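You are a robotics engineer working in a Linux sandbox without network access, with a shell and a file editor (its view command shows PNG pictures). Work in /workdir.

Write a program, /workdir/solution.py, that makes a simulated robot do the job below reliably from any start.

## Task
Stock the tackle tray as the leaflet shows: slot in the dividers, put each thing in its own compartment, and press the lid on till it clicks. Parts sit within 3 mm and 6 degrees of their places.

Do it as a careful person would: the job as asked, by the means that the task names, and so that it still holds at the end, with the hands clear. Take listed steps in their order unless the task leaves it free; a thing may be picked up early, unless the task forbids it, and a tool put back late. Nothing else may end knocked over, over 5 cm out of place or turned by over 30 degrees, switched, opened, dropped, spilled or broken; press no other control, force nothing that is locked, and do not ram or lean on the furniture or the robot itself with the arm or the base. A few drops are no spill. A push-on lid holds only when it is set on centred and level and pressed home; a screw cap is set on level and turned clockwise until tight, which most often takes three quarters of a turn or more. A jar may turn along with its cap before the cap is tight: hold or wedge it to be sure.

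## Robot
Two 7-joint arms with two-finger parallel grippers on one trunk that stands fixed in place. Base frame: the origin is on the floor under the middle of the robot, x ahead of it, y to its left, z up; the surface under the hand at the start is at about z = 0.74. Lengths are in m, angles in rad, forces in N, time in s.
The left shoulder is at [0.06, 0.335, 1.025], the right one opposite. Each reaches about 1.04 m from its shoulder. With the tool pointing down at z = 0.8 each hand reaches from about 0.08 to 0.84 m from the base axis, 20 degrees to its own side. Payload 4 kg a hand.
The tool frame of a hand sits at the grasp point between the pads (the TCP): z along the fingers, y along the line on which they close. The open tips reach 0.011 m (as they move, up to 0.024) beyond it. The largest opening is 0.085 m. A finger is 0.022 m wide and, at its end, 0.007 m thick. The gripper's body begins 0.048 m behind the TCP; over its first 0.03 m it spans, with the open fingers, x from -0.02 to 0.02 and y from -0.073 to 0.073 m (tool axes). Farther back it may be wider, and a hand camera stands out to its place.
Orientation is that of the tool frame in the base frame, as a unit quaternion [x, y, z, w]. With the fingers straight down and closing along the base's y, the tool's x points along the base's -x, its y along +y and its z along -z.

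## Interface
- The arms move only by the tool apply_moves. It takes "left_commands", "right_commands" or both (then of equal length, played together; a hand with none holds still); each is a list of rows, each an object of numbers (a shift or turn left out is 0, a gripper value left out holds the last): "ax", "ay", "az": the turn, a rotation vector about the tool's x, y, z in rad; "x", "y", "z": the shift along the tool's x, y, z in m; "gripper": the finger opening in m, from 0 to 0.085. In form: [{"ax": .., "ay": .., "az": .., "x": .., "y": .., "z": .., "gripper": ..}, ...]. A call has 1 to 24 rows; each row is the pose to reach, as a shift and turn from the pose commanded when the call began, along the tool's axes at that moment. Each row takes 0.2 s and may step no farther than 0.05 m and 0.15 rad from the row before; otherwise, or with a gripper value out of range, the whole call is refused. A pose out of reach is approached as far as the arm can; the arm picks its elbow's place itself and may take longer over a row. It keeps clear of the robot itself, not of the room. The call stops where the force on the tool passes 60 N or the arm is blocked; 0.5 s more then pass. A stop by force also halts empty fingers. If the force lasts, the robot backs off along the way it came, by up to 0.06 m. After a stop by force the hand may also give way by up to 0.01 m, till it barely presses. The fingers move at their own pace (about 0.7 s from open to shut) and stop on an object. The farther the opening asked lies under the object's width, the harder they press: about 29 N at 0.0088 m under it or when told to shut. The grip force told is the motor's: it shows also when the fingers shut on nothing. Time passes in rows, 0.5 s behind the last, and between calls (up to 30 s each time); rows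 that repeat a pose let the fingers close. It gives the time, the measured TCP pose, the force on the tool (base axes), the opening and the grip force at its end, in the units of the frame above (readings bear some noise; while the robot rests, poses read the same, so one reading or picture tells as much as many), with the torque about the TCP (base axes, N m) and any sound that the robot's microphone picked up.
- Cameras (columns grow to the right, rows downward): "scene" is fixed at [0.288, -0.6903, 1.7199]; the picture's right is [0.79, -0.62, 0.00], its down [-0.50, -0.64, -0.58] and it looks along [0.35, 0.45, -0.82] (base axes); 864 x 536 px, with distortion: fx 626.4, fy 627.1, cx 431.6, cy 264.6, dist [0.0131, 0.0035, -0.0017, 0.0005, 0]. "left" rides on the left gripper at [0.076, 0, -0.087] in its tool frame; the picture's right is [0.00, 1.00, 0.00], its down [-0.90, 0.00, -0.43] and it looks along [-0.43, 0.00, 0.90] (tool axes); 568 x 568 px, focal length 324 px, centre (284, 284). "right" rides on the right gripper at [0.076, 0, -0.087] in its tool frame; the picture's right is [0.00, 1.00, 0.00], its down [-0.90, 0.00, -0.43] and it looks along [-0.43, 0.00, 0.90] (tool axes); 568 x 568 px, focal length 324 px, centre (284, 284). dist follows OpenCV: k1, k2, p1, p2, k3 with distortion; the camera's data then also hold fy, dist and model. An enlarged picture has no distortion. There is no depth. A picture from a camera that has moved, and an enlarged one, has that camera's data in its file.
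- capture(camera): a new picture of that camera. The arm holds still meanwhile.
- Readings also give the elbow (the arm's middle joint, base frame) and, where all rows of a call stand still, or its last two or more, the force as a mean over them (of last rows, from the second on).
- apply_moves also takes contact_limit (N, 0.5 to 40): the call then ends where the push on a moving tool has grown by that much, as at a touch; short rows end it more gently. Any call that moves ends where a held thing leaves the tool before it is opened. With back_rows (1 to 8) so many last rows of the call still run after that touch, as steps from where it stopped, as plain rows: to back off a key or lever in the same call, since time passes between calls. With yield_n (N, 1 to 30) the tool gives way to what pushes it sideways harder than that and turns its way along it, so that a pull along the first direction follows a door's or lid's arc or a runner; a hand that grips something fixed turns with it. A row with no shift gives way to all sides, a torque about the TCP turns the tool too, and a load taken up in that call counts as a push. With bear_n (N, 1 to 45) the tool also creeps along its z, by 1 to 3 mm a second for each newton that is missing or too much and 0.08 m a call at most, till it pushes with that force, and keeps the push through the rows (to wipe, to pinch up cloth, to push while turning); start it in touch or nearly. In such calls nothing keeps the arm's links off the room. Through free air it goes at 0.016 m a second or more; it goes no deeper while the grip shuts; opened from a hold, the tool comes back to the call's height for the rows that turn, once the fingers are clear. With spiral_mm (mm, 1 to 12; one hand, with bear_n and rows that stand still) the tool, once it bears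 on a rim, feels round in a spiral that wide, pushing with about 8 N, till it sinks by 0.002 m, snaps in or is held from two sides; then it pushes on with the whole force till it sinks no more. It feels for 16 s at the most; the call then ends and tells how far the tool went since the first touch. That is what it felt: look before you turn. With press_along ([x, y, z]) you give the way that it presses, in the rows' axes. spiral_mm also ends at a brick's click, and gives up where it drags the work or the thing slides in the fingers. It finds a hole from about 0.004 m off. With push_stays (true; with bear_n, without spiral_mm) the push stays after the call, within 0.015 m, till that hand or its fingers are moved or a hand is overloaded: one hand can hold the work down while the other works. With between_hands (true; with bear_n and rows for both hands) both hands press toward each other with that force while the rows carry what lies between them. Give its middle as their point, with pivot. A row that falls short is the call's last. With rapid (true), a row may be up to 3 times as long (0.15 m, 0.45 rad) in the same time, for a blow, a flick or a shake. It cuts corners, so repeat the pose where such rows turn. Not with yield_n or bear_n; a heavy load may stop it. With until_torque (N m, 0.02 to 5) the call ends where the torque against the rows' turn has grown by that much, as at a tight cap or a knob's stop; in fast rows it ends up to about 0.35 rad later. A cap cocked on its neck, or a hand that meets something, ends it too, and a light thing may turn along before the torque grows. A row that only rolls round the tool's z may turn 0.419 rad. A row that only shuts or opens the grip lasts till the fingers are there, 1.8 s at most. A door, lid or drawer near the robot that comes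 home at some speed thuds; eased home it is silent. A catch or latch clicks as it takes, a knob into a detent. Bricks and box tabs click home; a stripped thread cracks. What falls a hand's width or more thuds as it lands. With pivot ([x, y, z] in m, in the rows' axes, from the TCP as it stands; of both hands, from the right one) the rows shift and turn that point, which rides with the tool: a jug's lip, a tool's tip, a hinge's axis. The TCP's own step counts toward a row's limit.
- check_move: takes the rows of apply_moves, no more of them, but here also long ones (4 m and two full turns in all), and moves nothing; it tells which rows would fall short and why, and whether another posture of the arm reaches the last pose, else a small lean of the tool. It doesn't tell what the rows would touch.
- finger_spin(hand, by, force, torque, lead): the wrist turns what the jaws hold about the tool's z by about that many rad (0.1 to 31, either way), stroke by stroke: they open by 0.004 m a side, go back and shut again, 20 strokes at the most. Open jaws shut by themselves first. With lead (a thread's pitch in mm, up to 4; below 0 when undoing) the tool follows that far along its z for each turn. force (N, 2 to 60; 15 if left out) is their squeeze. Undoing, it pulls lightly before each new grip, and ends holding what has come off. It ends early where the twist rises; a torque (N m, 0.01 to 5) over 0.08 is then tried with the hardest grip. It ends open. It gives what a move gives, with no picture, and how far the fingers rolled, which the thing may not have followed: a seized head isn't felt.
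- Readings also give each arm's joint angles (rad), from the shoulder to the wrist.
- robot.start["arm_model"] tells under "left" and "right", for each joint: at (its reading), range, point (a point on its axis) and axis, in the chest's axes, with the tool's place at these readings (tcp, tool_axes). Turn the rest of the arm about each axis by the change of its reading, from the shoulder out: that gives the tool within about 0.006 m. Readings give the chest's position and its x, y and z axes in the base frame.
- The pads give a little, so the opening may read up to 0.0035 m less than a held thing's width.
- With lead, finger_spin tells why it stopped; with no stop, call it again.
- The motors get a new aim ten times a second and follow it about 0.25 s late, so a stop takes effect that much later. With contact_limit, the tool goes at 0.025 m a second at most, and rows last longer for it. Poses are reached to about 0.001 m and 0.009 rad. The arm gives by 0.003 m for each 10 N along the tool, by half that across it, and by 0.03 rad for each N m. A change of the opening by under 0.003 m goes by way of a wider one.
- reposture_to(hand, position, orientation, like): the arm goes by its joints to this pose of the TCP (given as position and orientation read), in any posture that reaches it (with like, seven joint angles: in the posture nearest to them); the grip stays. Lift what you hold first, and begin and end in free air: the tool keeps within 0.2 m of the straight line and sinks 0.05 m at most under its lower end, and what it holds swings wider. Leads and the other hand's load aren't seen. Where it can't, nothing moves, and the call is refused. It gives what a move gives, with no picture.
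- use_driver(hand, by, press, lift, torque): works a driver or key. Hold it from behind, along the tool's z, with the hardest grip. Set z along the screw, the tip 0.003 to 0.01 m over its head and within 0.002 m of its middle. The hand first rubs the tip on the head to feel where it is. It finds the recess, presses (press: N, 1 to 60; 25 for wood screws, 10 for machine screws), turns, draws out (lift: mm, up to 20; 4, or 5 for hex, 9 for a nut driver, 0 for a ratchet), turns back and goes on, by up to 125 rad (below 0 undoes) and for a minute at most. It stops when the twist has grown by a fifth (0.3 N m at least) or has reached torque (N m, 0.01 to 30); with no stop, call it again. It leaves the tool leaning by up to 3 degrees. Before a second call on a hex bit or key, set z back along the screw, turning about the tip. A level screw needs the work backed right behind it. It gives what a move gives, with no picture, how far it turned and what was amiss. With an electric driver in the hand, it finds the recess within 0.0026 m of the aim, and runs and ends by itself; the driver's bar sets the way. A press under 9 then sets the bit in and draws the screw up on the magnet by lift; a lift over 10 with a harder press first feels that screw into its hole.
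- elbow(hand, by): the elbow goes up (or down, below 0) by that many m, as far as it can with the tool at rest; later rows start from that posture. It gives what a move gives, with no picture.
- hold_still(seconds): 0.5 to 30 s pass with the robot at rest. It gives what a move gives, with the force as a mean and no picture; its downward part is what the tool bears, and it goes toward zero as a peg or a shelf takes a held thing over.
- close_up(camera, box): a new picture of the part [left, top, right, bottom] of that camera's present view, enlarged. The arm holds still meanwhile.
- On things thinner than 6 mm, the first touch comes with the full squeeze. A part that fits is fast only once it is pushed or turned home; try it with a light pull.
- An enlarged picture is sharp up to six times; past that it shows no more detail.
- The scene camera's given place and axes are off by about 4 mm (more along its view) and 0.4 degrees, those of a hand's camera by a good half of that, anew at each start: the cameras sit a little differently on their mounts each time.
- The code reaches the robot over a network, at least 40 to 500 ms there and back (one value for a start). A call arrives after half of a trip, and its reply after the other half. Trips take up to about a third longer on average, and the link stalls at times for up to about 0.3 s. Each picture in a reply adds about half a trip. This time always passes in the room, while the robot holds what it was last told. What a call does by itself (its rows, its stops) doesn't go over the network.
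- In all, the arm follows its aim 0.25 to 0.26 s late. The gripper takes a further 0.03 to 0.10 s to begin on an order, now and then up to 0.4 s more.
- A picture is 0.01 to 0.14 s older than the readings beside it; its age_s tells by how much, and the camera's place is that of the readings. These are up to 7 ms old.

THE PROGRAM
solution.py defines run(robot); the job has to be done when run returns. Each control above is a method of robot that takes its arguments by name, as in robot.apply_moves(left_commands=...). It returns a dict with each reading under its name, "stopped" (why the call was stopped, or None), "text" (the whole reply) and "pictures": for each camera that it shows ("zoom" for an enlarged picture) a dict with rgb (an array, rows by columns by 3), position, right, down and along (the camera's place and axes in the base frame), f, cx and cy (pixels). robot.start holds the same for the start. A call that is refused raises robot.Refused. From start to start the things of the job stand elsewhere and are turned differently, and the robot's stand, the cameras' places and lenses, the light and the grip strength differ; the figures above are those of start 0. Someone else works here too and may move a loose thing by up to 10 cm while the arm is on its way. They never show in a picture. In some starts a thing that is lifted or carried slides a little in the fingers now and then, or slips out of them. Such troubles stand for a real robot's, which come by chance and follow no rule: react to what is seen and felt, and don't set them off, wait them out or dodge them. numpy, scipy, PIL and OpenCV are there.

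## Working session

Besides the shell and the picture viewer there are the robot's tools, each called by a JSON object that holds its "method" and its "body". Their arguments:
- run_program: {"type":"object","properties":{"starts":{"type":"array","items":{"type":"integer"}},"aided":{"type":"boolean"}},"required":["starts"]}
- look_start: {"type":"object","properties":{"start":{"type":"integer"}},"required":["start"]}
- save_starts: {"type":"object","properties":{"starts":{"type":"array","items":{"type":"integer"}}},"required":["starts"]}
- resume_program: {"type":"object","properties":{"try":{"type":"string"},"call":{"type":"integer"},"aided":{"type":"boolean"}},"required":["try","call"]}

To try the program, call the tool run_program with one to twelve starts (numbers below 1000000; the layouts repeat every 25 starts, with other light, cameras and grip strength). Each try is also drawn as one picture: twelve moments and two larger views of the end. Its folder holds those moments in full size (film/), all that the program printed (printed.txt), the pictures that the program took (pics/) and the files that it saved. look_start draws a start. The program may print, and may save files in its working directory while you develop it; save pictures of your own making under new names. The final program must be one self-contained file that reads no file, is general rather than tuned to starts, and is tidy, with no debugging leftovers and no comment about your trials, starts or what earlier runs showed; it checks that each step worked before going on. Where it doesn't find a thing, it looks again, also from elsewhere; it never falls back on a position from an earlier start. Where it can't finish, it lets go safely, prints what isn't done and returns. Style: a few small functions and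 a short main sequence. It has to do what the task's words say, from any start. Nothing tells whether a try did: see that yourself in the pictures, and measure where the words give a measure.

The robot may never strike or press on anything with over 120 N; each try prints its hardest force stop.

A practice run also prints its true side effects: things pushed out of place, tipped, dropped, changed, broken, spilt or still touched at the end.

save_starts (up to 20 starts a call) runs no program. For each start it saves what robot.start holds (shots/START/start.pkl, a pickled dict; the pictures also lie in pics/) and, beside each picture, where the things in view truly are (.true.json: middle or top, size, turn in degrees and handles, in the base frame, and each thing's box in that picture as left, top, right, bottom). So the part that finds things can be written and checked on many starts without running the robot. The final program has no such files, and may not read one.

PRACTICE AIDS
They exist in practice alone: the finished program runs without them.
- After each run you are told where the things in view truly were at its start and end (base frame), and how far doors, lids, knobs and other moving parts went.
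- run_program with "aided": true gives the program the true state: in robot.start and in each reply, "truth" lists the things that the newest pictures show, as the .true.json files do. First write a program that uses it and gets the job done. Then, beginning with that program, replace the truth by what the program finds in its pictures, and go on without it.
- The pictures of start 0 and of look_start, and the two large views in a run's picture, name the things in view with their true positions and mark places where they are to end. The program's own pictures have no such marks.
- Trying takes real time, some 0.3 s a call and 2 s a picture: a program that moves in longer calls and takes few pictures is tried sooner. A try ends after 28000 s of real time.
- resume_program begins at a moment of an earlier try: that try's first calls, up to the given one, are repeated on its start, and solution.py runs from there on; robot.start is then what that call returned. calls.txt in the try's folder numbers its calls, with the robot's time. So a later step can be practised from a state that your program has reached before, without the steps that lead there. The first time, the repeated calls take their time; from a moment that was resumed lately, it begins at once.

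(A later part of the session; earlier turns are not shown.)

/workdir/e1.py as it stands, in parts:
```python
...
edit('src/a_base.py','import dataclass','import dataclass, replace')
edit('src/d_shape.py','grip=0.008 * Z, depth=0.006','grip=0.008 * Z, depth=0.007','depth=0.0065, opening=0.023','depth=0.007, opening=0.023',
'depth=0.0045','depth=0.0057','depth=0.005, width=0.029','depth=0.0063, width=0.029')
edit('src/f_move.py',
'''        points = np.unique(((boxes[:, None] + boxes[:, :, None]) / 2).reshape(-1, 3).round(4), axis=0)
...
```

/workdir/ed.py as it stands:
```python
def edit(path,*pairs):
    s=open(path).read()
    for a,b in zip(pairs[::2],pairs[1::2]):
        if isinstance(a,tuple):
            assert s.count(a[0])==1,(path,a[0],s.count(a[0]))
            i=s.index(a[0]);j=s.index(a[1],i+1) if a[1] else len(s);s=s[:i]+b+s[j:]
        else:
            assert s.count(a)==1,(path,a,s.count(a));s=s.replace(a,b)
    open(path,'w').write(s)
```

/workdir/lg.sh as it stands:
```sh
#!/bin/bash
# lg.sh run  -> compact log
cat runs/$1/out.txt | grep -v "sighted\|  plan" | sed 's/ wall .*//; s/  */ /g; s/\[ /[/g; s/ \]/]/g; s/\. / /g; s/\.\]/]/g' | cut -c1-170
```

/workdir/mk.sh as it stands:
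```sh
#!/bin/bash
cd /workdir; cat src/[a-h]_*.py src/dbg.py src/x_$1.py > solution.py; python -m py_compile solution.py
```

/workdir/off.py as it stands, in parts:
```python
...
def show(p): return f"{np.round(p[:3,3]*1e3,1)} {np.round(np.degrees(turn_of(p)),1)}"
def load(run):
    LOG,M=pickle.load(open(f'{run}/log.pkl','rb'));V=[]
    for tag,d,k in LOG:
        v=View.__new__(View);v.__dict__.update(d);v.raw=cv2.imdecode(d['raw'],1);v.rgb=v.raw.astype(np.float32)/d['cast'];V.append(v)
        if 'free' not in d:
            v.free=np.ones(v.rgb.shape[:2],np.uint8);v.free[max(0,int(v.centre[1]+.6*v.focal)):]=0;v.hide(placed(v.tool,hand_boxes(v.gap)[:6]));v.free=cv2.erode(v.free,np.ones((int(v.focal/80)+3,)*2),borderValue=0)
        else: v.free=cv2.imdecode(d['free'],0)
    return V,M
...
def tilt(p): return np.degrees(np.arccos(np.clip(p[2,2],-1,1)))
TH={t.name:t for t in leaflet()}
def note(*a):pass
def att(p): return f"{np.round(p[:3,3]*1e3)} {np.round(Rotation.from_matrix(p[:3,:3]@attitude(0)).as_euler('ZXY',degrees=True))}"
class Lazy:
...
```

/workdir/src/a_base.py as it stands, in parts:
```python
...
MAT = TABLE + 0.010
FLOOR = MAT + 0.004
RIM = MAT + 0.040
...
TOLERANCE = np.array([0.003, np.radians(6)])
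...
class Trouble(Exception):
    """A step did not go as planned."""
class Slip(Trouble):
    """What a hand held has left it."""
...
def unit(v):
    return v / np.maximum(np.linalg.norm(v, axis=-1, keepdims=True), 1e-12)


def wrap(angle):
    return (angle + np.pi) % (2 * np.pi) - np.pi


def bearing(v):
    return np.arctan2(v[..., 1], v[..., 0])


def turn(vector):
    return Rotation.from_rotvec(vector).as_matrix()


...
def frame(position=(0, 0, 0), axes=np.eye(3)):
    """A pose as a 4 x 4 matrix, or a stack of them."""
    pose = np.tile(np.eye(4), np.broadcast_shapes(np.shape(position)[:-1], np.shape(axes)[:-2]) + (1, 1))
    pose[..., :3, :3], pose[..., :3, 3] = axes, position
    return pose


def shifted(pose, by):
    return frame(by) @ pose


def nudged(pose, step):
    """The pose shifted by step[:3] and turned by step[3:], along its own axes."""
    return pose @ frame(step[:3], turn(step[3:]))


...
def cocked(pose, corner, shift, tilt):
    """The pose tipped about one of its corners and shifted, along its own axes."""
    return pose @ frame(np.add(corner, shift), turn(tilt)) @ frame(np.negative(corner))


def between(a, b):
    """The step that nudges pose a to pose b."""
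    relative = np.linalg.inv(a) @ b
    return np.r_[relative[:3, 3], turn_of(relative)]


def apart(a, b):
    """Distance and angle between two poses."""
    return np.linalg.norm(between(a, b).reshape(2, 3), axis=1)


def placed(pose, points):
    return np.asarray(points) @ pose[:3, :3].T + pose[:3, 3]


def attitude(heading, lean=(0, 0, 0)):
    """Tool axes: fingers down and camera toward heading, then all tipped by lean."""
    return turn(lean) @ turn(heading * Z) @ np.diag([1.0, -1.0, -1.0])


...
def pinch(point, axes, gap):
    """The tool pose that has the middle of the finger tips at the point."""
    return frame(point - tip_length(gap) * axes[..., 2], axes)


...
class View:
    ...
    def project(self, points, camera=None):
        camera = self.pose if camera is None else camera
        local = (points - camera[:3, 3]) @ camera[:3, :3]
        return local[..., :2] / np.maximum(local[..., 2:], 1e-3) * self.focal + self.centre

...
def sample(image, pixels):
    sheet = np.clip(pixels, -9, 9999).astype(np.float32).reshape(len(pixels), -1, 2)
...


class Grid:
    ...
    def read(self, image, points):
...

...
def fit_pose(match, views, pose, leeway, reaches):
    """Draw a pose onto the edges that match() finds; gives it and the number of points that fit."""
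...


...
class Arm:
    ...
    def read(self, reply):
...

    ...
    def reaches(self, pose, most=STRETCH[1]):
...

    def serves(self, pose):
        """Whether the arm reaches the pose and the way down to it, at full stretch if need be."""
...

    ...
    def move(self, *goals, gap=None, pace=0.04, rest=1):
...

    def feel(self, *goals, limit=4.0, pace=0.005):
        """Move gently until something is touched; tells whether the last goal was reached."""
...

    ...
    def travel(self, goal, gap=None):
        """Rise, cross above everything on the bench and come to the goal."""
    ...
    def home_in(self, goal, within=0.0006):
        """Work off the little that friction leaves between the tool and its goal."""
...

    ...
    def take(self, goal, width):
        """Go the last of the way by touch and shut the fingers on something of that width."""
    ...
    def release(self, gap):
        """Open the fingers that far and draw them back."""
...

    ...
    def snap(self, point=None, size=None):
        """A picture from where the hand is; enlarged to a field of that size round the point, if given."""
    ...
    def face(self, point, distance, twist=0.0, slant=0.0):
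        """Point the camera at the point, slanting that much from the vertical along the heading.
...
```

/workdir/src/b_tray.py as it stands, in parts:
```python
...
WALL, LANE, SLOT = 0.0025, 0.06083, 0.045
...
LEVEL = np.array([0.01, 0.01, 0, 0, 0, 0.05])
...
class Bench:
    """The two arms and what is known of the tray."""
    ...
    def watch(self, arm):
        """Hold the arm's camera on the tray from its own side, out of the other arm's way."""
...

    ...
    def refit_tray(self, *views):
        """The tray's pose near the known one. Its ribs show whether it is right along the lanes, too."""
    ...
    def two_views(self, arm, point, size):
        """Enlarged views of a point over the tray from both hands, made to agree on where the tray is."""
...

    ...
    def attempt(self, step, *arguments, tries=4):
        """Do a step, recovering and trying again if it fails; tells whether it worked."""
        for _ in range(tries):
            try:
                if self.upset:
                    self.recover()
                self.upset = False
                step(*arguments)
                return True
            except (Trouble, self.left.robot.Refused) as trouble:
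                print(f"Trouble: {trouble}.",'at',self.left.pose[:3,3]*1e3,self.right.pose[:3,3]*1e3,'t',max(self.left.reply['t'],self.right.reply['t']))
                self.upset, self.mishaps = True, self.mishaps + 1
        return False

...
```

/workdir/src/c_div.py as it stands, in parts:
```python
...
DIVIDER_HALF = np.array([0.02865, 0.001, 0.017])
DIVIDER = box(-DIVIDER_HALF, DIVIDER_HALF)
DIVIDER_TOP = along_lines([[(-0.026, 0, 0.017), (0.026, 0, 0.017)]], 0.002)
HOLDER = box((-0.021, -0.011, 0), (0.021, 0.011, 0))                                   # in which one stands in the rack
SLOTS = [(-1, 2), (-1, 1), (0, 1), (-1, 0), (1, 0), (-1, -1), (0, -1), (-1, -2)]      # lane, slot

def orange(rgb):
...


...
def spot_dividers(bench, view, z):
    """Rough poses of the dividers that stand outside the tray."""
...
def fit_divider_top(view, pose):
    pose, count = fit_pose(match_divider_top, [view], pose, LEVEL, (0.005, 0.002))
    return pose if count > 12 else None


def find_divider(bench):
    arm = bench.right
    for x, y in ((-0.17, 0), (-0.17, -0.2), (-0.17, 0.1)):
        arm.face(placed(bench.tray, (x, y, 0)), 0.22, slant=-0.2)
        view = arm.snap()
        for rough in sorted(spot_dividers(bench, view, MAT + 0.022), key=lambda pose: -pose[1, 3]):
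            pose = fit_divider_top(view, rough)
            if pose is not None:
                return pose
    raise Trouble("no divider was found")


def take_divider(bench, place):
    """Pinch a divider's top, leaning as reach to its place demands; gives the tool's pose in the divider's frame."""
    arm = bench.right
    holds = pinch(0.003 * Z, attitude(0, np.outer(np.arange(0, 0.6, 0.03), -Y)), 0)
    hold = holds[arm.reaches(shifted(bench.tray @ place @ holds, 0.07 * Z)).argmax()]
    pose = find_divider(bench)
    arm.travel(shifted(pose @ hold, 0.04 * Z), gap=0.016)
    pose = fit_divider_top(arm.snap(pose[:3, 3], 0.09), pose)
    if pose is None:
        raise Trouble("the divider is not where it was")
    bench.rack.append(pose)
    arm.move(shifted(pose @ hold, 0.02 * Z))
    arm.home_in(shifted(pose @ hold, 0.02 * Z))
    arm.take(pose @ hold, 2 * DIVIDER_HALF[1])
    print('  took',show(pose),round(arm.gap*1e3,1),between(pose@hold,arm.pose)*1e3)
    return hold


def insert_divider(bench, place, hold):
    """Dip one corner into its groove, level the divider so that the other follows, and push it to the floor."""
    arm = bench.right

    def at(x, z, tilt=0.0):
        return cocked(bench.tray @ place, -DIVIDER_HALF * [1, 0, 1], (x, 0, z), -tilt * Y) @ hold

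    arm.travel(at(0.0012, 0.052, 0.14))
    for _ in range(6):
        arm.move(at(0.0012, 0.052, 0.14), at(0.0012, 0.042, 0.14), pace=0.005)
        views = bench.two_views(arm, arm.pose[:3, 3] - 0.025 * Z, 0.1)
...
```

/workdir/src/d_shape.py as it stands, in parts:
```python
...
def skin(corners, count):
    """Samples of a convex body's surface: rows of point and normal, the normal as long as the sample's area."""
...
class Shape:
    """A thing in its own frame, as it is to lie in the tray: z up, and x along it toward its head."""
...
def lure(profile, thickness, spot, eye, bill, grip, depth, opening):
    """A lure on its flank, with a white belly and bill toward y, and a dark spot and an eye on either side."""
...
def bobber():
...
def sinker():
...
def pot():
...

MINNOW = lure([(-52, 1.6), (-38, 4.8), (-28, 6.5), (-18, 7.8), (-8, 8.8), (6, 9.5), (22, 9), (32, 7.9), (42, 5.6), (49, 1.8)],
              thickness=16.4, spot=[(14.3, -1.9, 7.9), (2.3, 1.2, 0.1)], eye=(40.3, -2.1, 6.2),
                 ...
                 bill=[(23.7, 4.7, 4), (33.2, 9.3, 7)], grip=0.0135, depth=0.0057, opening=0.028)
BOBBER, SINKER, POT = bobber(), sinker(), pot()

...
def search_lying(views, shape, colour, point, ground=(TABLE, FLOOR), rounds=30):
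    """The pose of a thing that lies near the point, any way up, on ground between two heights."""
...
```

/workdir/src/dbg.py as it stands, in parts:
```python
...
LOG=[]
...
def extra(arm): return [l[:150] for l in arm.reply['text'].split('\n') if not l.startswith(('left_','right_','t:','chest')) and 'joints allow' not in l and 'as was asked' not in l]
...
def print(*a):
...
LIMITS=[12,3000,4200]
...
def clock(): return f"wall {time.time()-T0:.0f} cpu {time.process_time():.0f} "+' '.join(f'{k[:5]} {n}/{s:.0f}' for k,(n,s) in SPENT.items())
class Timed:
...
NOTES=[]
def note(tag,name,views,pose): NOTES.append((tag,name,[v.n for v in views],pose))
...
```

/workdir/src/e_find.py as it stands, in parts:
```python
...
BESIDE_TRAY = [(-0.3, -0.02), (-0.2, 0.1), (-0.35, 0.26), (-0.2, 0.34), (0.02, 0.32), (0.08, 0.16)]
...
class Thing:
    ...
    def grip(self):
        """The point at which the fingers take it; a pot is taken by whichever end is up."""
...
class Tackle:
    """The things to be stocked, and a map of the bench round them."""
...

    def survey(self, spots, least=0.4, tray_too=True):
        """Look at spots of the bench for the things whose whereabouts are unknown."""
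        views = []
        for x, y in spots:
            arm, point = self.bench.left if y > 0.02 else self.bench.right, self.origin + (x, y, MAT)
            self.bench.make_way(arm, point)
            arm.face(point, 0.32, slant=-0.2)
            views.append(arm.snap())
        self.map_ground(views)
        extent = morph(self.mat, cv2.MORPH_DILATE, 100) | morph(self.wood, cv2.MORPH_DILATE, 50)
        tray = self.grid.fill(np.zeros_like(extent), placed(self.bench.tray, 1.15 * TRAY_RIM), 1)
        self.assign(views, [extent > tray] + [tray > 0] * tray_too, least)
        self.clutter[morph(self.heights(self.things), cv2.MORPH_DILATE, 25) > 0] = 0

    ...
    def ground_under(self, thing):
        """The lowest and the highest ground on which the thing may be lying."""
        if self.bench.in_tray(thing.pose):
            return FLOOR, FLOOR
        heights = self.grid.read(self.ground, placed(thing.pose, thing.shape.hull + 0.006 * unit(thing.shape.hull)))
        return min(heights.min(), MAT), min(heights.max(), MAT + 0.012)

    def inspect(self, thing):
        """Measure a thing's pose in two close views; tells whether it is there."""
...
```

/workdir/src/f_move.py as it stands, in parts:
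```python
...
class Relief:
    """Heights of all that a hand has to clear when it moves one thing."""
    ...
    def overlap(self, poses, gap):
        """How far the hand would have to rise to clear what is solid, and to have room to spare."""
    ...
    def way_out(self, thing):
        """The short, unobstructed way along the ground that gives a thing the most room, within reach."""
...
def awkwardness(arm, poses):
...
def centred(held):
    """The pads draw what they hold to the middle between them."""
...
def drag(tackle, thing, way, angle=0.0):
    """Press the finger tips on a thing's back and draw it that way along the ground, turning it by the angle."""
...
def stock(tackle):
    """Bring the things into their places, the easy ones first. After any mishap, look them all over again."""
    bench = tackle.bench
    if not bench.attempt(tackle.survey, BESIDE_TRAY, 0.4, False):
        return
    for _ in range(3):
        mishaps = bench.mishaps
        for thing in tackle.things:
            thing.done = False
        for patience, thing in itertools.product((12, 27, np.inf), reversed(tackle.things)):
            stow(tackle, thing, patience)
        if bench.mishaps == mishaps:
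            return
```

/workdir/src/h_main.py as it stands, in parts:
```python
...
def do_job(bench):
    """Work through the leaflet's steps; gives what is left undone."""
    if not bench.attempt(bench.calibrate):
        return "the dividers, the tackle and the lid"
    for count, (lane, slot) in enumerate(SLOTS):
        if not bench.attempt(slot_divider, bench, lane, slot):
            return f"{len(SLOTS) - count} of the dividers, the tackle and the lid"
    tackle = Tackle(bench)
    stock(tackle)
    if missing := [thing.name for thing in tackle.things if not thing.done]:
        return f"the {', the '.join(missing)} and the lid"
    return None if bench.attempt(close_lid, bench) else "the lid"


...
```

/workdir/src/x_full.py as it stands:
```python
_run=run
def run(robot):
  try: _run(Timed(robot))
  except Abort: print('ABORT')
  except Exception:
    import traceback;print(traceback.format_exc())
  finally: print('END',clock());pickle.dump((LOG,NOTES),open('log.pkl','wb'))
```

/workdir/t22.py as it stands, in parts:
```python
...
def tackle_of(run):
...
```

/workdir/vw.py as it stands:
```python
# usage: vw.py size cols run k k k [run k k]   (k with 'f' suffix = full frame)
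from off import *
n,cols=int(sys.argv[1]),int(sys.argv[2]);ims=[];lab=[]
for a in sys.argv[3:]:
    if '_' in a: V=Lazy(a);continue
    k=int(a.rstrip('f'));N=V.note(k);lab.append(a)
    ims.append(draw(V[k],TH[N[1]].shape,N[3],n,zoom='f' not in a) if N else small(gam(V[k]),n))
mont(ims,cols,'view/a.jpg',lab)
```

```bash
cd /workdir && mkdir -p bak/020 && cp src/*.py bak/020/ && git mv 2>/dev/null; python - <<'E'
from ed import edit
edit('src/c_div.py',
('def find_divider(bench):',''),
'''def find_divider(bench):
    """The pose of the next divider that stands in the rack, if any does."""
    arm = bench.right
    for x, y in RACK_SPOTS:
        arm.face(placed(bench.tray, (x, y, 0)), 0.22, slant=-0.2)
        view = arm.snap()
        for rough in sorted(spot_dividers(bench, view, MAT + 0.022), key=lambda pose: -pose[1, 3]):
            pose = fit_divider_top(view, rough)
            if pose is not None:
                return pose
    return None


def take_divider(bench, pose, place):
    """Pinch a divider's top, leaning as reach to its place demands; gives the tool's pose in the divider's frame."""
    arm = bench.right
    holds = pinch(0.003 * Z, attitude(0, np.outer(np.arange(0, 0.6, 0.03), -Y)), 0)
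    hold = holds[arm.reaches(shifted(bench.tray @ place @ holds, 0.07 * Z)).argmax()]
    arm.travel(shifted(pose @ hold, 0.04 * Z), gap=0.016)
    pose = fit_divider_top(arm.snap(pose[:3, 3], 0.09), pose)
    if pose is None:
        raise Trouble("the divider is not where it was")
    bench.rack.append(pose)
    arm.move(shifted(pose @ hold, 0.02 * Z))
    arm.home_in(shifted(pose @ hold, 0.02 * Z))
    arm.take(pose @ hold, 2 * DIVIDER_HALF[1])
    print('  took',show(pose),round(arm.gap*1e3,1),between(pose@hold,arm.pose)*1e3)
    return hold


def find_fallen_divider(tackle):
    bench, stray = tackle.bench, Thing("fallen divider", PLATE, "orange", 0, (0, 0))
    tackle.chart()
    for x, y in RACK_SPOTS:
        bench.watch(bench.left)
        bench.right.face(placed(bench.tray, (x, y, 0)), 0.3, slant=-0.2)
        for stray.pose in spot_dividers(bench, bench.right.snap(), MAT + 0.008):
            if tackle.inspect(stray):
                return stray
    raise Trouble("no divider was found")


def take_fallen_divider(tackle, stray):
    """Pinch a divider's ends with the corners of the fingers, leaning so that the hand can turn it upright."""
    arm, relief, gap = tackle.bench.right, Relief(tackle, stray), PLATE.opening
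    leans = np.linspace(0.7, 1.05, 6)
    axes = attitude(np.pi / 2, np.outer(leans, X))
    holds = pinch([0, 0.004, DIVIDER_HALF[2] - 0.005] - 0.011 * axes[:, :, 0], axes, PLATE.width)
    uprights = Rotation.from_euler("XZ", list(itertools.product((90, -90), (0, 180))), degrees=True).as_matrix()
    poses = ((stray.pose @ frame(axes=uprights))[:, None] @ holds).reshape(-1, 4, 4)
    costs = np.dot((1000, 100), relief.overlap(poses, gap)) + awkwardness(arm, poses) + 5 * np.tile(leans, 4) + 100 * ~arm.serves(poses)
    print('  fallen',costs.reshape(4,-1).min(1),att(poses[costs.argmin()]))
    if costs.min() > 18:
        drag(tackle, stray, relief.way_out(stray))
        raise Trouble("the fallen divider had to be drawn into the clear")
    hover = nudged(poses[costs.argmin()], [0, 0, -0.025, 0, 0, 0])
    arm.travel(hover, gap=gap)
    arm.home_in(hover)
    arm.take(poses[costs.argmin()], PLATE.width)
    print('  took',round(arm.gap*1e3,1),between(poses[costs.argmin()],arm.pose)*1e3,arm.force)
    return np.linalg.inv(centred(np.linalg.inv(arm.pose) @ stray.pose @ frame(axes=uprights[costs.argmin() // len(leans)])))


def measure_hold(bench, hold, by_ends):
    """The tool's pose in the frame of the divider that it holds, as the cameras see it."""
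    arm = bench.right
    pose = arm.pose @ np.linalg.inv(hold)
    views = bench.two_views(arm, pose[:3, 3], 0.1)
    leeway = [0.001, 0.003, 0.005, 0.2, 0.1, 0.05] if by_ends else [0.005, 0.0001, 0.005, 0.002, 0.1, 0.002]
    pose, count = fit_pose(match_divider, views[not by_ends:], pose, leeway, (0.008, 0.004, 0.002, 0.0006, 0.0006))
    print('  in hand',between(arm.pose @ np.linalg.inv(hold),pose)*1e3,count,[v.n for v in views],'tray',show(bench.tray))
    if count < 40:
        raise Trouble("the divider is not in the fingers")
    return np.linalg.inv(pose) @ arm.pose


def enter_slot(bench, place, hold, by_ends):
    """Dip one corner of the held divider into its groove, and level it so that the other follows."""
    arm = bench.right

    def at(x, z, tilt=0.0):
        return cocked(bench.tray @ place, -DIVIDER_HALF * [1, 0, 1], (x, 0, z), -tilt * Y) @ hold

    arm.travel(at(0.0012, 0.052, 0.14))
    for _ in range(6):
        arm.move(at(0.0012, 0.052, 0.14), at(0.0012, 0.042, 0.14), pace=0.005)
        hold = measure_hold(bench, hold, by_ends)
        arm.home_in(at(0.0012, 0.04, 0.14))
        if (arm.feel(at(0.0012, 0.04, 0.14), at(0.0012, 0.0325, 0.14), limit=3, pace=0.001)
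                and arm.feel(at(-0.001, 0.0325, 0.14), at(-0.0012, 0.031), at(-0.0007, 0.027), limit=6, pace=0.001)
                and (by_ends or push_home(arm, at(-0.0007, 0)))):
            return arm.release(arm.gap + 0.01)
        print('  BLOCKED',(arm.pose-at(0,0))[:3,3]*1e3,extra(arm))
        arm.move(shifted(arm.aim, (at(0, 0.045) - arm.aim)[2, 3] * Z), pace=0.005, rest=0)
    raise Trouble("the divider does not go into its slot")


def push_home(arm, home):
    """Push a divider down its grooves; tells whether the tool got to the pose at which it stands on the floor."""
    for limit in (8, 15):
        arm.feel(shifted(home, -0.005 * Z), limit=limit, pace=0.003)
        print('  seat',(arm.pose-home)[:3,3]*1e3,extra(arm))
        if (arm.pose - home)[2, 3] < 0.0015 + limit / 15000:
            return True
    return False


def slot_fallen_divider(tackle, place):
    bench, arm = tackle.bench, tackle.bench.right
    enter_slot(bench, place, take_fallen_divider(tackle, find_fallen_divider(tackle)), by_ends=True)
    home = bench.tray @ place @ pinch(DIVIDER_HALF * Z, attitude(np.pi / 2), 0.01)
    arm.travel(shifted(home, 0.035 * Z), gap=0.01)
    push_home(arm, home)
    arm.face(home[:3, 3], 0.15)


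def is_slotted(bench, place):
    """Whether a divider stands in the place, as the right hand's camera sees it from where it is."""
    view = bench.right.snap()
    bench.tray = bench.refit_tray(view)
    pose = fit_divider_top(view, bench.tray @ place)
    print('  check',view.n,None if pose is None else between(bench.tray @ place,pose)*1e3)
    return pose is not None and (apart(pose, bench.tray @ place) < TOLERANCE).all()


def slot_divider(tackle, lane, slot):
    bench, place = tackle.bench, frame((lane * LANE, slot * SLOT, FLOOR + DIVIDER_HALF[2] - RIM))
    print('divider',lane,slot)
    bench.watch(bench.left)
    if bench.upset:               # a divider that slipped may have dropped into the slot
        bench.right.face((bench.tray @ place)[:3, 3], 0.15)
        if is_slotted(bench, place):
            return
    pose = find_divider(bench)
    if pose is None:
        slot_fallen_divider(tackle, place)
    else:
        enter_slot(bench, place, take_divider(bench, pose, place), by_ends=False)
    if not is_slotted(bench, place):
        raise Trouble("the divider does not stand in its slot")

''',
'SLOTS = [','RACK_SPOTS = [(-0.17, 0), (-0.17, -0.2), (-0.17, 0.1)]                                 # to look at, from the tray\nSLOTS = [')
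edit('src/b_tray.py',
'''                self.upset = False
                step(*arguments)
''','''                step(*arguments)
                self.upset = False
''')
edit('src/d_shape.py',
'''MINNOW = lure(''','''def plate():
    """A divider that lies on its face."""
    hull = DIVIDER[:, [0, 2, 1]]
    return Shape(hull, [(None, skin(hull, 1200), 0.75)], grip=0 * Z, depth=0.001, width=0.0573, opening=0.0655, steady=False, round=False)


MINNOW = lure(''',
'BOBBER, SINKER, POT = bobber(), sinker(), pot()','BOBBER, SINKER, POT, PLATE = bobber(), sinker(), pot(), plate()')
edit('src/e_find.py',
'''    def survey(self''','''    def chart(self):
        """Look the bench over, if that has not been done yet."""
        if self.ground is None:
            self.survey(BESIDE_TRAY, tray_too=False)

    def survey(self''')
edit('src/f_move.py','bench.attempt(tackle.survey, BESIDE_TRAY, 0.4, False)','bench.attempt(tackle.chart)')
edit('src/h_main.py','''    for count, (lane''','''    tackle = Tackle(bench)
    for count, (lane''','slot_divider, bench,','slot_divider, tackle,','''    tackle = Tackle(bench)
    stock''','    stock')
E
cat undef.py; cat > src/x_prof.py <<'E'
LIMITS[:]=[14,2500,2400]
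def _run(robot):
    b=Bench(robot);r=b.right;b.attempt(b.calibrate);T=Tackle(b);slots=list(SLOTS[4:]);b.watch(b.left)
    rng=np.random.default_rng(int(abs(robot.start['left_position'][0])*1e4))
    # the first five dividers: two go in, three are let fall
    slots=list(SLOTS)
    for k in range(8):
        if k in (0,3,6):
            p=find_divider(b);take_divider(b,p,frame((-LANE,0,-.02)))
            r.move(shifted(r.aim,.03*Z),shifted(r.aim,np.array([(0,.012,.035)[k//3],rng.choice([-.003,.003]),rng.uniform(.03,.07)])),rest=0);r.taken_at=None;r.grip(.02)
        else: b.attempt(slot_divider,T,*slots.pop(0))
    for s in slots: b.attempt(slot_divider,T,*s,tries=3)
    b.attempt(b.withdraw)
def run(robot):
  try: _run(Timed(robot))
  except Abort: print('ABORT')
  except Exception:
    import traceback;print(traceback.format_exc())
  finally: print('END',clock());pickle.dump((LOG,NOTES),open('log.pkl','wb'))
E
sed -i "s/^TH={t.name:t for t in leaflet()}/TH={t.name:t for t in leaflet()+[Thing('fallen divider',PLATE,'orange',0,(0,0))]}/" off.py
./mk.sh prof; python undef.py
cat > t24.py <<'E'
from t22 import *
# planning for a fallen divider, offline
b,T=tackle_of('019_start35')
class Stop(Exception):pass
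def stop(*a,**k): raise Stop()
import off
Arm.travel=stop
for k,(dx,z,roll,yaw) in enumerate([(0,.013,0,.1),(0,.008,.4,0),(.05,.001,0,0),(.045,.001,0,1.2),(-.055,.001,0,0.3),(.03,.008,0,0)]):
    p=b.rack[3].copy();s=Thing('fallen divider',PLATE,'orange',0,(0,0));s.pose=frame(p[:3,3]*[1,1,0]+[dx,.018*(roll>0),MAT+z],turn(yaw*Z)@turn(roll*X)@turn((.25 if k==5 else 0)*Y))
    try: take_fallen_divider(T,s)
    except Stop: pass
V=Lazy('019_start41');b.tray=frame((.686,-.2786,RIM))
for k in (55,57,30):
    print([show(p) for p in spot_dividers(b,V[k],MAT+.008)])
p,a=search_lying([V[55],V[57]],PLATE,'orange',spot_dividers(b,V[55],MAT+.008)[0][:3,3],(MAT,MAT+.012));print(show(p),tilt(p),a)
E
python t24.py
```

```text
import builtins,symtable
src=open('/workdir/solution.py').read()
t=symtable.symtable(src,'s','exec');g={s.get_name() for s in t.get_symbols() if s.is_assigned() or s.is_imported() or s.is_namespace()};used=set()
def walk(t):
    for s in t.get_symbols():
        if s.is_global() and s.is_referenced():
            used.add(s.get_name())
            if s.get_name() not in g and not hasattr(builtins,s.get_name()): print('undefined',t.get_name(),s.get_name())
    for c in t.get_children(): walk(c)
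walk(t);print('unused',g-used)
unused {'ENDS_Y', 'run', 'HANDLE_TOP'}
  fallen [189.16   5.24   5.3  270.3 ] [ 470. -128.  781.] [-84.  -0.  42.]
  fallen [204.63  24.62   3.91 232.53] [468. -82. 781.] [90.  0. 27.]
  fallen [212.75  51.92  51.83 315.25] [518. -92. 768.] [90. -0. 50.]
  fallen [315.92  44.14  21.12 169.95] [ 496. -105.  768.] [159.  -0.  46.]
  fallen [177.87  21.12  13.38 271.3 ] [409. -97. 769.] [107.   0.  38.]
  fallen [173.88  49.42  48.82 275.94] [502. -95. 775.] [90. 14. 42.]
['[ 523.1 -266.9  767. ] [ 0.   0.  -7.6]']
['[492.9 -54.9 767. ] [0. 0. 0.]', '[ 523.1 -270.5  767. ] [ 0.  0. -5.]']
['[ 520.6 -267.3  767. ] [ 0.   0.  -4.8]', '[ 520.7 -300.   767. ] [0. 0. 0.]', '[ 524.3 -337.2  767. ] [0.  0.  2.5]', '[ 525.9 -375.6  767. ] [0.  0.  1.6]', '[ 528.7 -412.6  767. ] [0.  0.  5.7]']
[ 524.5 -265.9  763.5] [ 0.  -2.5 -6.1] 2.535273141453526 [[0.97 1.11]
 [0.92 1.06]]
```

```bash
cd /workdir && python - <<'E'
from ed import edit
edit('src/c_div.py',
'''    if costs.min() > 18:
        drag(tackle, stray, relief.way_out(stray))
''','''    if costs.min() > 18:          # there is most room for the fingers when it lies along the tray
        askew = wrap(2 * (bearing(tackle.bench.tray[:, 1]) - bearing(stray.pose[:, 0]))) / 2
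        drag(tackle, stray, relief.way_out(stray), np.clip(askew, -0.8, 0.8))
''')
E
./mk.sh prof
```

```text
(no output)
```

{"method": "run_program", "body": {"starts": [41,35,52]}}

```text
start 41: the program ran to its end; ended at 908 s after 445 calls; force stops 0; side effects: none; picture: runs/020_start41/film.png
truly, at the start (base frame, m): divider middle [0.52, -0.154, 0.767], turned 0.0 degrees; divider middle [0.52, -0.19, 0.767], turned 0.0 degrees; divider middle [0.52, -0.226, 0.767], turned 0.0 degrees; divider middle [0.52, -0.262, 0.767], turned 0.0 degrees; divider middle [0.52, -0.298, 0.767], turned 0.0 degrees; divider middle [0.52, -0.334, 0.767], turned 0.0 degrees; divider middle [0.52, -0.37, 0.767], turned 0.0 degrees; divider middle [0.52, -0.406, 0.767], turned 0.0 degrees; blue minnow lure middle [0.67, 0.09, 0.758], turned 94.0 degrees; pink minnow lure middle [0.732, -0.091, 0.758], turned -30.0 degrees; red crankbait middle [0.496, -0.06, 0.759], turned -160.0 degrees; yellow crankbait middle [0.561, 0.168, 0.749], turned -158.0 degrees; green crankbait middle [0.829, 0.0, 0.749], turned -117.0 degrees; round bobber middle [0.737, 0.137, 0.756], turned -163.0 degrees; round bobber middle [0.48, 0.143, 0.754], turned 22.0 degrees; bell sinker middle [0.604, 0.115, 0.762], turned -179.0 degrees
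truly, at the end (base frame, m): divider middle [0.624, -0.323, 0.771], turned 0.0 degrees; divider middle [0.685, -0.324, 0.771], turned 0.0 degrees; divider middle [0.625, -0.189, 0.771], turned -1.0 degrees; divider middle [0.625, -0.234, 0.771], turned -1.0 degrees; divider middle [0.685, -0.234, 0.771], turned 0.0 degrees; divider middle [0.624, -0.278, 0.771], turned 0.0 degrees; divider middle [0.533, -0.384, 0.763], turned 4.0 degrees; divider middle [0.53, -0.404, 0.767], turned 0.0 degrees; blue minnow lure middle [0.67, 0.09, 0.758], turned 94.0 degrees; pink minnow lure middle [0.733, -0.091, 0.758], turned -30.0 degrees; red crankbait middle [0.496, -0.06, 0.759], turned -160.0 degrees; yellow crankbait middle [0.561, 0.168, 0.749], turned -158.0 degrees; green crankbait middle [0.829, 0.0, 0.749], turned -117.0 degrees; round bobber middle [0.737, 0.137, 0.756], turned -163.0 degrees; round bobber middle [0.48, 0.143, 0.754], turned 22.0 degrees; bell sinker middle [0.604, 0.115, 0.762], turned -179.0 degrees

start 35: the program ran to its end; ended at 384 s after 236 calls; force stops 0; side effects: none; picture: runs/020_start35/film.png
truly, at the start (base frame, m): divider middle [0.47, -0.004, 0.767], turned 0.0 degrees; divider middle [0.47, -0.04, 0.767], turned 0.0 degrees; divider middle [0.47, -0.076, 0.767], turned 0.0 degrees; divider middle [0.47, -0.112, 0.767], turned 0.0 degrees; divider middle [0.47, -0.148, 0.767], turned 0.0 degrees; divider middle [0.47, -0.184, 0.767], turned 0.0 degrees; divider middle [0.47, -0.22, 0.767], turned 0.0 degrees; divider middle [0.47, -0.256, 0.767], turned 0.0 degrees; blue minnow lure middle [0.725, 0.097, 0.758], turned 56.0 degrees; pink minnow lure middle [0.52, 0.3, 0.753], turned 91.0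 degrees; red crankbait middle [0.734, 0.259, 0.759], turned 116.0 degrees; yellow crankbait middle [0.427, 0.033, 0.759], turned 180.0 degrees; green crankbait middle [0.418, 0.288, 0.749], turned -165.0 degrees; round bobber middle [0.572, 0.131, 0.766], turned 30.0 degrees; round bobber middle [0.611, 0.302, 0.753], turned 155.0 degrees; bell sinker middle [0.622, 0.101, 0.762], turned -119.0 degrees
truly, at the end (base frame, m): divider middle [0.574, -0.04, 0.771], turned 0.0 degrees; divider middle [0.575, -0.085, 0.771], turned 0.0 degrees; divider middle [0.635, -0.084, 0.771], turned 0.0 degrees; divider middle [0.574, -0.129, 0.771], turned 0.0 degrees; divider middle [0.696, -0.129, 0.771], turned 0.0 degrees; divider middle [0.574, -0.174, 0.771], turned 0.0 degrees; divider middle [0.635, -0.175, 0.771], turned 0.0 degrees; divider middle [0.574, -0.219, 0.771], turned 0.0 degrees; blue minnow lure middle [0.725, 0.097, 0.758], turned 56.0 degrees; pink minnow lure middle [0.52, 0.3, 0.753], turned 91.0 degrees; red crankbait middle [0.734, 0.259, 0.759], turned 116.0 degrees; yellow crankbait middle [0.427, 0.033, 0.759], turned 180.0 degrees; green crankbait middle [0.418, 0.288, 0.749], turned -165.0 degrees; round bobber middle [0.572, 0.131, 0.766], turned 30.0 degrees; round bobber middle [0.611, 0.302, 0.753], turned 155.0 degrees; bell sinker middle [0.622, 0.101, 0.762], turned -119.0 degrees

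start 52: the program ran to its end; ended at 361 s after 266 calls; force stops 0; side effects: none; picture: runs/020_start52/film.png
truly, at the start (base frame, m): divider middle [0.57, -0.104, 0.767], turned 0.0 degrees; divider middle [0.57, -0.14, 0.767], turned 0.0 degrees; divider middle [0.57, -0.176, 0.767], turned 0.0 degrees; divider middle [0.57, -0.212, 0.767], turned 0.0 degrees; divider middle [0.57, -0.248, 0.767], turned 0.0 degrees; divider middle [0.57, -0.284, 0.767], turned 0.0 degrees; divider middle [0.57, -0.32, 0.767], turned 0.0 degrees; divider middle [0.57, -0.356, 0.767], turned 0.0 degrees; blue minnow lure middle [0.874, 0.081, 0.755], turned -164.0 degrees; pink minnow lure middle [0.813, -0.025, 0.758], turned 8.0 degrees; red crankbait middle [0.619, 0.213, 0.749], turned 61.0 degrees; yellow crankbait middle [0.532, -0.048, 0.759], turned 168.0 degrees; green crankbait middle [0.608, -0.055, 0.759], turned 78.0 degrees; round bobber middle [0.619, 0.051, 0.766], turned 85.0 degrees; round bobber middle [0.81, 0.035, 0.766], turned -64.0 degrees; bell sinker middle [0.913, 0.027, 0.752], turned 52.0 degrees
truly, at the end (base frame, m): divider middle [0.676, -0.141, 0.771], turned 0.0 degrees; divider middle [0.676, -0.186, 0.771], turned 0.0 degrees; divider middle [0.736, -0.187, 0.771], turned 0.0 degrees; divider middle [0.676, -0.231, 0.771], turned 0.0 degrees; divider middle [0.676, -0.321, 0.771], turned 0.0 degrees; divider middle [0.797, -0.231, 0.771], turned 0.0 degrees; divider middle [0.676, -0.276, 0.771], turned 0.0 degrees; divider middle [0.736, -0.276, 0.771], turned 0.0 degrees; blue minnow lure middle [0.875, 0.081, 0.754], turned -163.0 degrees; pink minnow lure middle [0.813, -0.025, 0.758], turned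 8.0 degrees; red crankbait middle [0.619, 0.213, 0.749], turned 61.0 degrees; yellow crankbait middle [0.532, -0.048, 0.759], turned 168.0 degrees; green crankbait middle [0.608, -0.055, 0.759], turned 78.0 degrees; round bobber middle [0.619, 0.051, 0.766], turned 85.0 degrees; round bobber middle [0.81, 0.035, 0.766], turned -64.0 degrees; bell sinker middle [0.913, 0.027, 0.752], turned 52.0 degrees
```

```bash
cd /workdir; for s in 41 35 52; do echo == $s; ./lg.sh 020_start$s | grep -v "released\|calibrated" | awk '/leaflet/{p=1} p||/Trouble/' | head -60; done
```

```text
== 41
 leaflet 0.16400000000000003 0.189 [42, 43, 44, 45, 46, 47]
 inspect right [49, 50] [520.3 -168.7 759] [24.1 -1.37 -176.12] tilt 16 moved [2.62 2.7 -7.98] [0.97 1.04 0.67 0.59]
 fallen [287.11 12.62 11.7 184.17] [516 -187 776] [-88 16 45]
Trouble: the fingers took no proper hold at [689.8 13.2 995.5] [515 -191.7 780.8] t 347.8
divider 1 0
 check 53 None
 inspect right [58, 59] [520.7 -168.6 759.6] [-20.87 -3.32 -0.61] tilt 21 moved [4.91 2.4 -7.37] [0.97 1.03 0.6 0.7]
 fallen [127.72 3.99 18.2 308.33] [519 -181 782] [-90 3 29]
 took 56.6 [-0.16 -0.14 -0.35 5.06 4.64 3.46] [-0.3 -0.8 -0.2]
 RIBS [62] [0.69, 0.69, 0.69, 0.69, 0.69, 0.69, 0.69]
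 in hand [0.9 -11.69 -1.63 -205.32 -14.57 -54.98] 38.5 [61, 62] tray [687.1 -278.6 790] [0 0 0.19]
Trouble: the divider is not in the fingers at [689.8 11.9 994.2] [744.1 -296.2 836.5] t 416.9
divider 1 0
 check 65 None
 inspect right [70, 71] [522 -168.8 758.4] [6.1 24.26 178.18] tilt 16 moved [4.18 1.83 -8.58] [0.95 1.01 0.63 0.71]
 fallen [296.49 8.14 4.31 128.86] [523 -183 780] [-91 -4 34]
 took 57.3 [-0.43 -0.29 -0.41 6.06 4.38 -0.25] [0.1 0.4 0]
 RIBS [74] [0.58, 0.58, 0.58, 0.58, 0.58, 0.58, 0.58]
 in hand [1.14 -11.84 -3.9 -252.58 -19.46 78.47] 24.0 [73, 74] tray [687 -278.5 790] [0 0 0.18]
Trouble: the divider is not in the fingers at [688.4 13.2 994.5] [744.8 -295.2 835.4] t 496.2
divider 1 0
 check 77 None
 inspect right [82, 83] [523.5 -168.7 758] [-4.3 -24.87 -177.53] tilt 16 moved [2.48 1.62 -8.98] [0.96 1.02 0.6 0.71]
 fallen [295.07 8.04 4.38 133.33] [525 -183 780] [-90 -3 34]
 took 56.8 [-1 0.82 0.2 -2.24 -2.3 1.13] [0.1 0.2 2.3]
 RIBS [86] [0.61, 0.61, 0.61, 0.61, 0.61, 0.61, 0.61]
 in hand [0.85 -9.49 0.15 -59.64 30.36 10.15] 22.5 [85, 86] tray [687.2 -278.4 790] [0 0 0.18]
Trouble: the divider is not in the fingers at [690.9 14.1 994.1] [744.1 -296.9 835.6] t 581.3
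divider -1 -1
 check 89 None
 inspect right [94, 95] [523.3 -166.8 759.6] [12.85 18.45 -176.43] tilt 15 moved [2.41 2.86 -7.39] [0.91 0.85 0.77 0.92]
 fallen [241.69 5.18 9.83 314.09] [520 -151 780] [91 -8 38]
 took 56.3 [-0.09 0.61 -0.47 -1.26 0.77 -2.63] [0.3 0.6 0.2]
 in hand [-0.59 -5.05 -1.95 -316.56 21.33 152.97] 61.5 [97, 98] tray [687.5 -278.3 790] [0 0 0.15]
 BLOCKED [-1.77 -0.03 32.48] []
 in hand [0.68 0.97 2.71 112.85 -3.33 -1.07] 76.5 [100, 101] tray [687.6 -278 790] [0 0 0.17]
 seat [-0.07 -0.19 0.2] []
 check 102 [-0 -0.04 0 0 0 -0.14]
divider 0 -1
 took [522.9 -191.2 767] [0 0 0.18] 2.0 [-0.68 -0.45 0.58 5.99 4.01 -0.78]
 RIBS [107] [0.75, 0.75, 0.75, 0.75, 0.75, 0.75, 0.75]
 in hand [2.06 -0.05 1.34 3.5 3.64 0.33] 82.0 [106, 107] tray [686.3 -278.7 790] [0 0 0.07]
 seat [-0.54 0.07 0.77] []
 check 108 [0.47 0.27 0 0 0 8.71]
divider -1 -2
 inspect right [113, 114] [533.7 -386.5 758.9] [0.41 -14.16 -0.74] tilt 14 moved [8.95 7.21 -8.08] [0.95 1.06 0.95 0.84]
 fallen [266.52 11.41 22.27 285.67] [529 -405 776] [-91 14 46]
Trouble: the fingers took no proper hold at [681.3 13.6 995.5] [525 -410.9 780.9] t 774.2
divider -1 -2
 check 117 None
 inspect right [122, 123] [533.6 -384.9 760.1] [-4.47 -13.57 6.72] tilt 14 moved [4.62 9.59 -6.92] [0.97 1.1 0.92 0.84]
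 fallen [251.69 7.65 21.31 293.84] [532 -403 778] [-83 13 45]
Trouble: the fingers met something at [680.6 13.5 995] [530 -417.4 790.8] t 834.4
divider -1 -2
 check 126 None
 inspect right [131, 132] [534.2 -385.4 758] [12.54 -10.22 -173.75] tilt 11 moved [5.7 6.5 -9.01] [0.98 1.13 0.91 0.57]
 fallen [308.74 20.77 5.66 249.58] [533 -403 777] [-84 8 43]
Trouble: the fingers met something at [680.5 13.2 993.9] [533 -414.1 787.8] t 889.3
END
== 35
== 52
Trouble: what was held slipped out at [733.4 68.4 989.9] [673.6 -186.3 829.1] t 114.8
```

```bash
cd /workdir && grep END runs/020*/out.txt; python vw.py 300 4 020_start41 49f 50f 58 59 61f 62f 94 95 97f 98f 113f 114f
```

```text
runs/020_start35/out.txt:END wall 901 cpu 6 apply 172/762 captu 29/61 close 35/74
runs/020_start41/out.txt:END wall 2083 cpu 64 apply 310/1722 captu 83/179 close 52/122
runs/020_start52/out.txt:END wall 894 cpu 7 apply 197/761 captu 32/63 close 37/65
```

View /workdir/view/a.jpg

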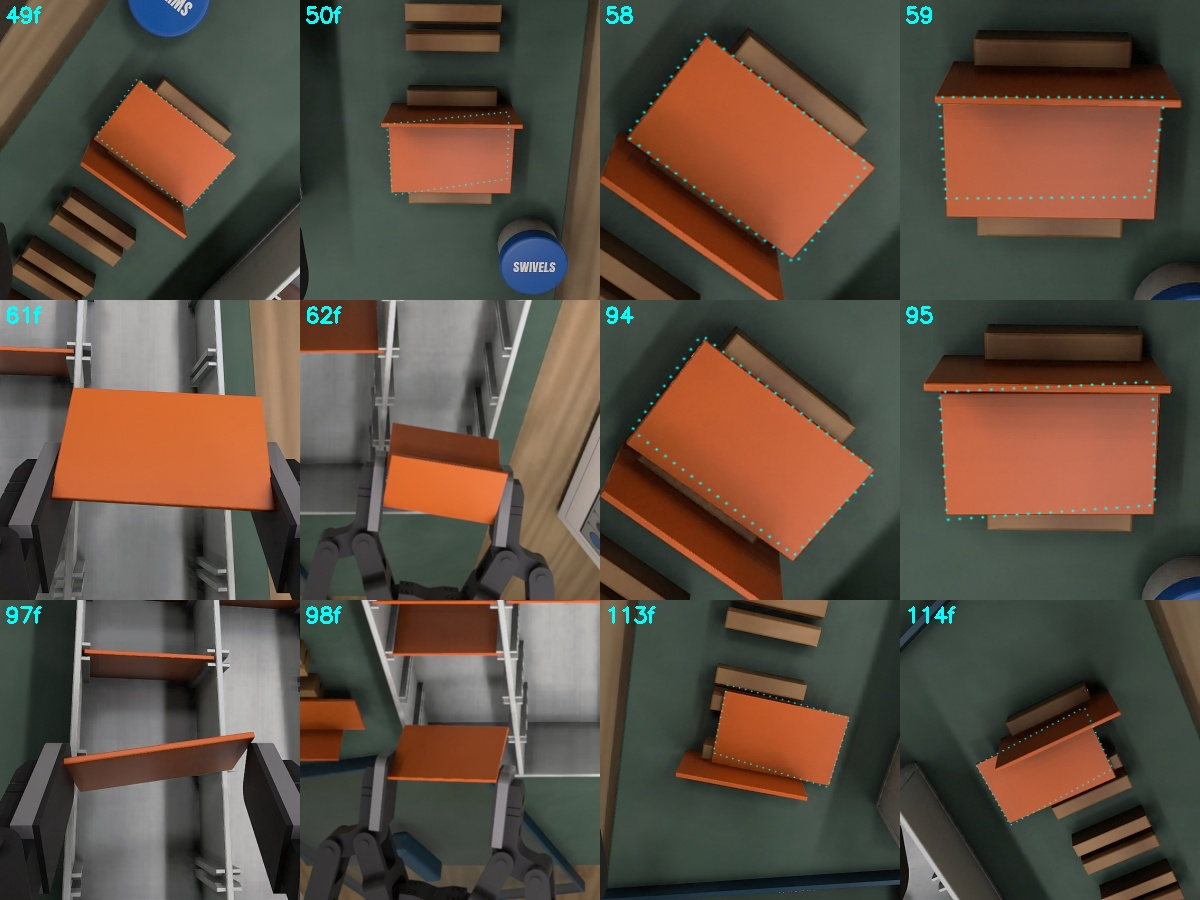

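```bash
cd /workdir && python - <<'E'
from ed import edit
edit('src/c_div.py',
('        for rough in sorted(spot_dividers(','    return None\n\n\ndef take_divider'),
'''        fits = [fit_divider_top(view, rough) for rough in spot_dividers(bench, view, MAT + 0.022) + bench.rack]
        if standing := [pose for pose in fits if pose is not None]:
            bench.rack += [pose for pose in standing if all(apart(pose, known)[0] > 0.015 for known in bench.rack)]
            return max(standing, key=lambda pose: pose[1, 3])
''',
('    pose = fit_divider_top(arm.snap(pose[:3, 3], 0.09), pose)','    arm.move(shifted(pose @ hold, 0.02'),
'''    closer = fit_divider_top(arm.snap(pose[:3, 3], 0.09), pose)
    pose = pose if closer is None else closer
''',
'''    return pose if count > 12 else None''','''    return pose if count > 12 and sample(orange(view.rgb), view.project(placed(pose, DIVIDER_TOP[0]))).mean() > 0.3 else None''')
edit('src/e_find.py',
'''        heights = self.grid.read(self.ground, placed(thing.pose, thing.shape.hull + 0.006 * unit(thing.shape.hull)))
''','''        points = np.r_[thing.shape.hull, skin(thing.shape.hull, 50)[:, :3]]
        heights = self.grid.read(self.ground, placed(thing.pose, points + 0.006 * unit(points)))
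''')
E
cat > t24.py <<'E'
from t22 import *
def cnt(view,pose):
    p,c=fit_pose(match_divider_top,[view],pose,LEVEL,(.005,.002));o=sample(orange(view.rgb), view.project(placed(p, DIVIDER_TOP[0]))).mean()
    return f'{c:.0f}/{o:.1f}'
b,T=tackle_of('020_start41');V=Lazy('020_start41')
rack=[frame((.52,-.154-.036*k,.767)) for k in range(8)]
for k in (9,39,40,41,103,109,110,111): print(k,[cnt(V[k],p) for p in rack])
for r in ('019_start41','019_start44','019_start33','019_start37','019_start52'):
  W=Lazy(r);t=open(f'runs/{r}/out.txt').read()
  P=lambda a,c:frame(np.array(a.split(),float)/1e3,turn(np.radians(np.array(c.split(),float))))
  rk=[P(*m) for m in re.findall(r'took \[(.*?)\] \[(.*?)\]',t)];tr=[P(*m) for m in re.findall(r'tray \[(.*?)\] \[(.*?)\]',t)];ch=[int(x) for x in re.findall(r'check (\d+)',t)]
  print(r,'rack',[cnt(W[ch[3]+1],p) for p in rk])
  print('  slots',[cnt(W[c],tr[i]@frame((SLOTS[i][0]*LANE,SLOTS[i][1]*SLOT,-.019))) for i,c in enumerate(ch)])
for ks in ((49,50),(94,95),(113,114),(131,132)):
    s=TH['fallen divider'];s.pose=V.note(ks[0])[3];g=T.ground_under(s)
    p,a=search_lying([V[k] for k in ks],PLATE,'orange',s.pose[:3,3],g);print(g,show(p),round(tilt(p)),a.ravel())
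E
python t24.py
```

```text
9 ['26/0.2', '26/0.1', '26/0.6', '26/1.0', '26/1.0', '26/1.0', '24/1.0', '26/1.0']
39 ['0/0.0', '26/0.5', '1/0.0', '0/0.0', '1/0.0', '0/0.0', '0/0.7', '26/1.0']
40 ['0/0.0', '0/0.0', '0/0.0', '2/0.0', '3/0.0', '0/0.0', '4/0.0', '26/0.5']
41 ['1/0.9', '26/1.0', '0/0.0', '1/0.0', '0/0.0', '0/0.0', '0/0.7', '0/0.9']
103 ['1/0.0', '26/0.3', '2/0.0', '0/0.0', '0/0.0', '0/0.0', '0/0.7', '26/1.0']
109 ['1/0.0', '1/0.0', '0/0.0', '0/0.0', '0/0.0', '0/0.0', '0/0.7', '26/1.0']
110 ['0/0.0', '0/0.0', '0/0.0', '0/0.0', '0/0.0', '1/0.0', '5/0.0', '26/0.4']
111 ['0/0.0', '0/0.0', '0/0.0', '0/0.0', '0/0.0', '0/0.0', '0/0.7', '0/0.9']
019_start41 rack ['2/0.0', '2/0.0', '1/0.0', '0/0.8', '1/0.0', '26/1.0', '25/1.0', '26/1.0']
  slots ['26/1.0', '26/1.0', '26/1.0', '26/1.0', '26/1.0', '26/1.0', '26/1.0']
019_start44 rack ['2/0.0', '2/0.0', '0/0.0', '0/0.0', '26/0.6', '26/0.7', '26/0.8', '23/0.7']
  slots ['26/1.0', '26/1.0', '26/1.0', '26/1.0', '26/0.7', '26/1.0', '26/1.0', '26/1.0']
019_start33 rack ['2/0.0', '2/0.0', '1/0.0', '0/0.0', '26/0.6', '24/0.7', '11/0.5', '26/0.0']
  slots ['26/1.0', '26/1.0', '26/1.0', '26/1.0', '26/0.4', '26/1.0', '26/0.9', '26/1.0']
019_start37 rack ['0/0.0', '0/0.0', '0/0.0', '0/0.0', '26/0.9', '26/0.8', '25/0.9', '10/0.4']
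  slots ['26/1.0', '26/1.0', '26/1.0', '26/1.0', '26/0.5', '26/1.0', '26/0.4', '26/0.9']
019_start52 rack ['2/0.0', '1/0.0', '3/0.0', '3/0.0', '26/0.1', '26/0.1', '22/0.2', '26/0.9']
  slots ['26/1.0', '26/1.0', '26/0.9', '26/1.0', '26/0.8', '26/1.0', '26/0.9', '26/1.0']
(np.float32(0.75), np.float32(0.762)) [ 520.2 -167.8  764. ] [-1.8  1.   0.2] 2 [0.94 1.14 0.68 1.09]
(np.float32(0.75), np.float32(0.762)) [ 523.6 -167.1  763.2] [  -1.4    0.7 -179.1] 1 [0.94 1.18 0.75 1.13]
(np.float32(0.75), np.float32(0.762)) [ 533.8 -386.8  763.1] [ 1.8 -0.6  0.5] 2 [0.95 1.15 0.94 1.02]
(np.float32(0.75), np.float32(0.762)) [ 534.2 -383.9  763. ] [0.9 0.5 4.5] 1 [0.95 1.17 0.94 0.8 ]
```

```bash
cd /workdir && python - <<'E'
from ed import edit
edit('src/c_div.py',' and sample(orange(view.rgb), view.project(placed(pose, DIVIDER_TOP[0]))).mean() > 0.3 else None',' else None')
E
cp src/x_full.py src/x_plain.py; cat > src/x_drop.py <<'E'
LIMITS[:]=[17,3000,5000]
_take=take_divider;_N=[0]
def take_divider(bench,pose,place):
    hold=_take(bench,pose,place);_N[0]+=1;r=bench.right
    rng=np.random.default_rng(int(abs(r.robot.start['pictures']['scene']['position'][0])*1e6))
    k,j=rng.integers(1,9),rng.integers(4)
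    if _N[0]==k:
        d=np.array([*[(0,.008),(.025,.015),(.045,.018),(.035,-.012)][j],.06]);print('  DROP',k,d*1e3)
        r.move(shifted(r.aim,.04*Z),shifted(r.aim,d),rest=0);r.taken_at=None;r.grip(.03);raise Slip('let fall')
    return hold
_att=Bench.attempt
Bench.attempt=lambda s,step,*a,**k:_att(s,step,*a,**k) or step is slot_divider
E
cat src/x_full.py >> src/x_drop.py; ./mk.sh drop; python undef.py; python -c "
import pickle;print(pickle.load(open('shots/3/start.pkl','rb'))['pictures']['scene']['position'])"
```

```text
unused {'ENDS_Y', 'HANDLE_TOP'}
[0.1312 0.6133 1.4805]
```

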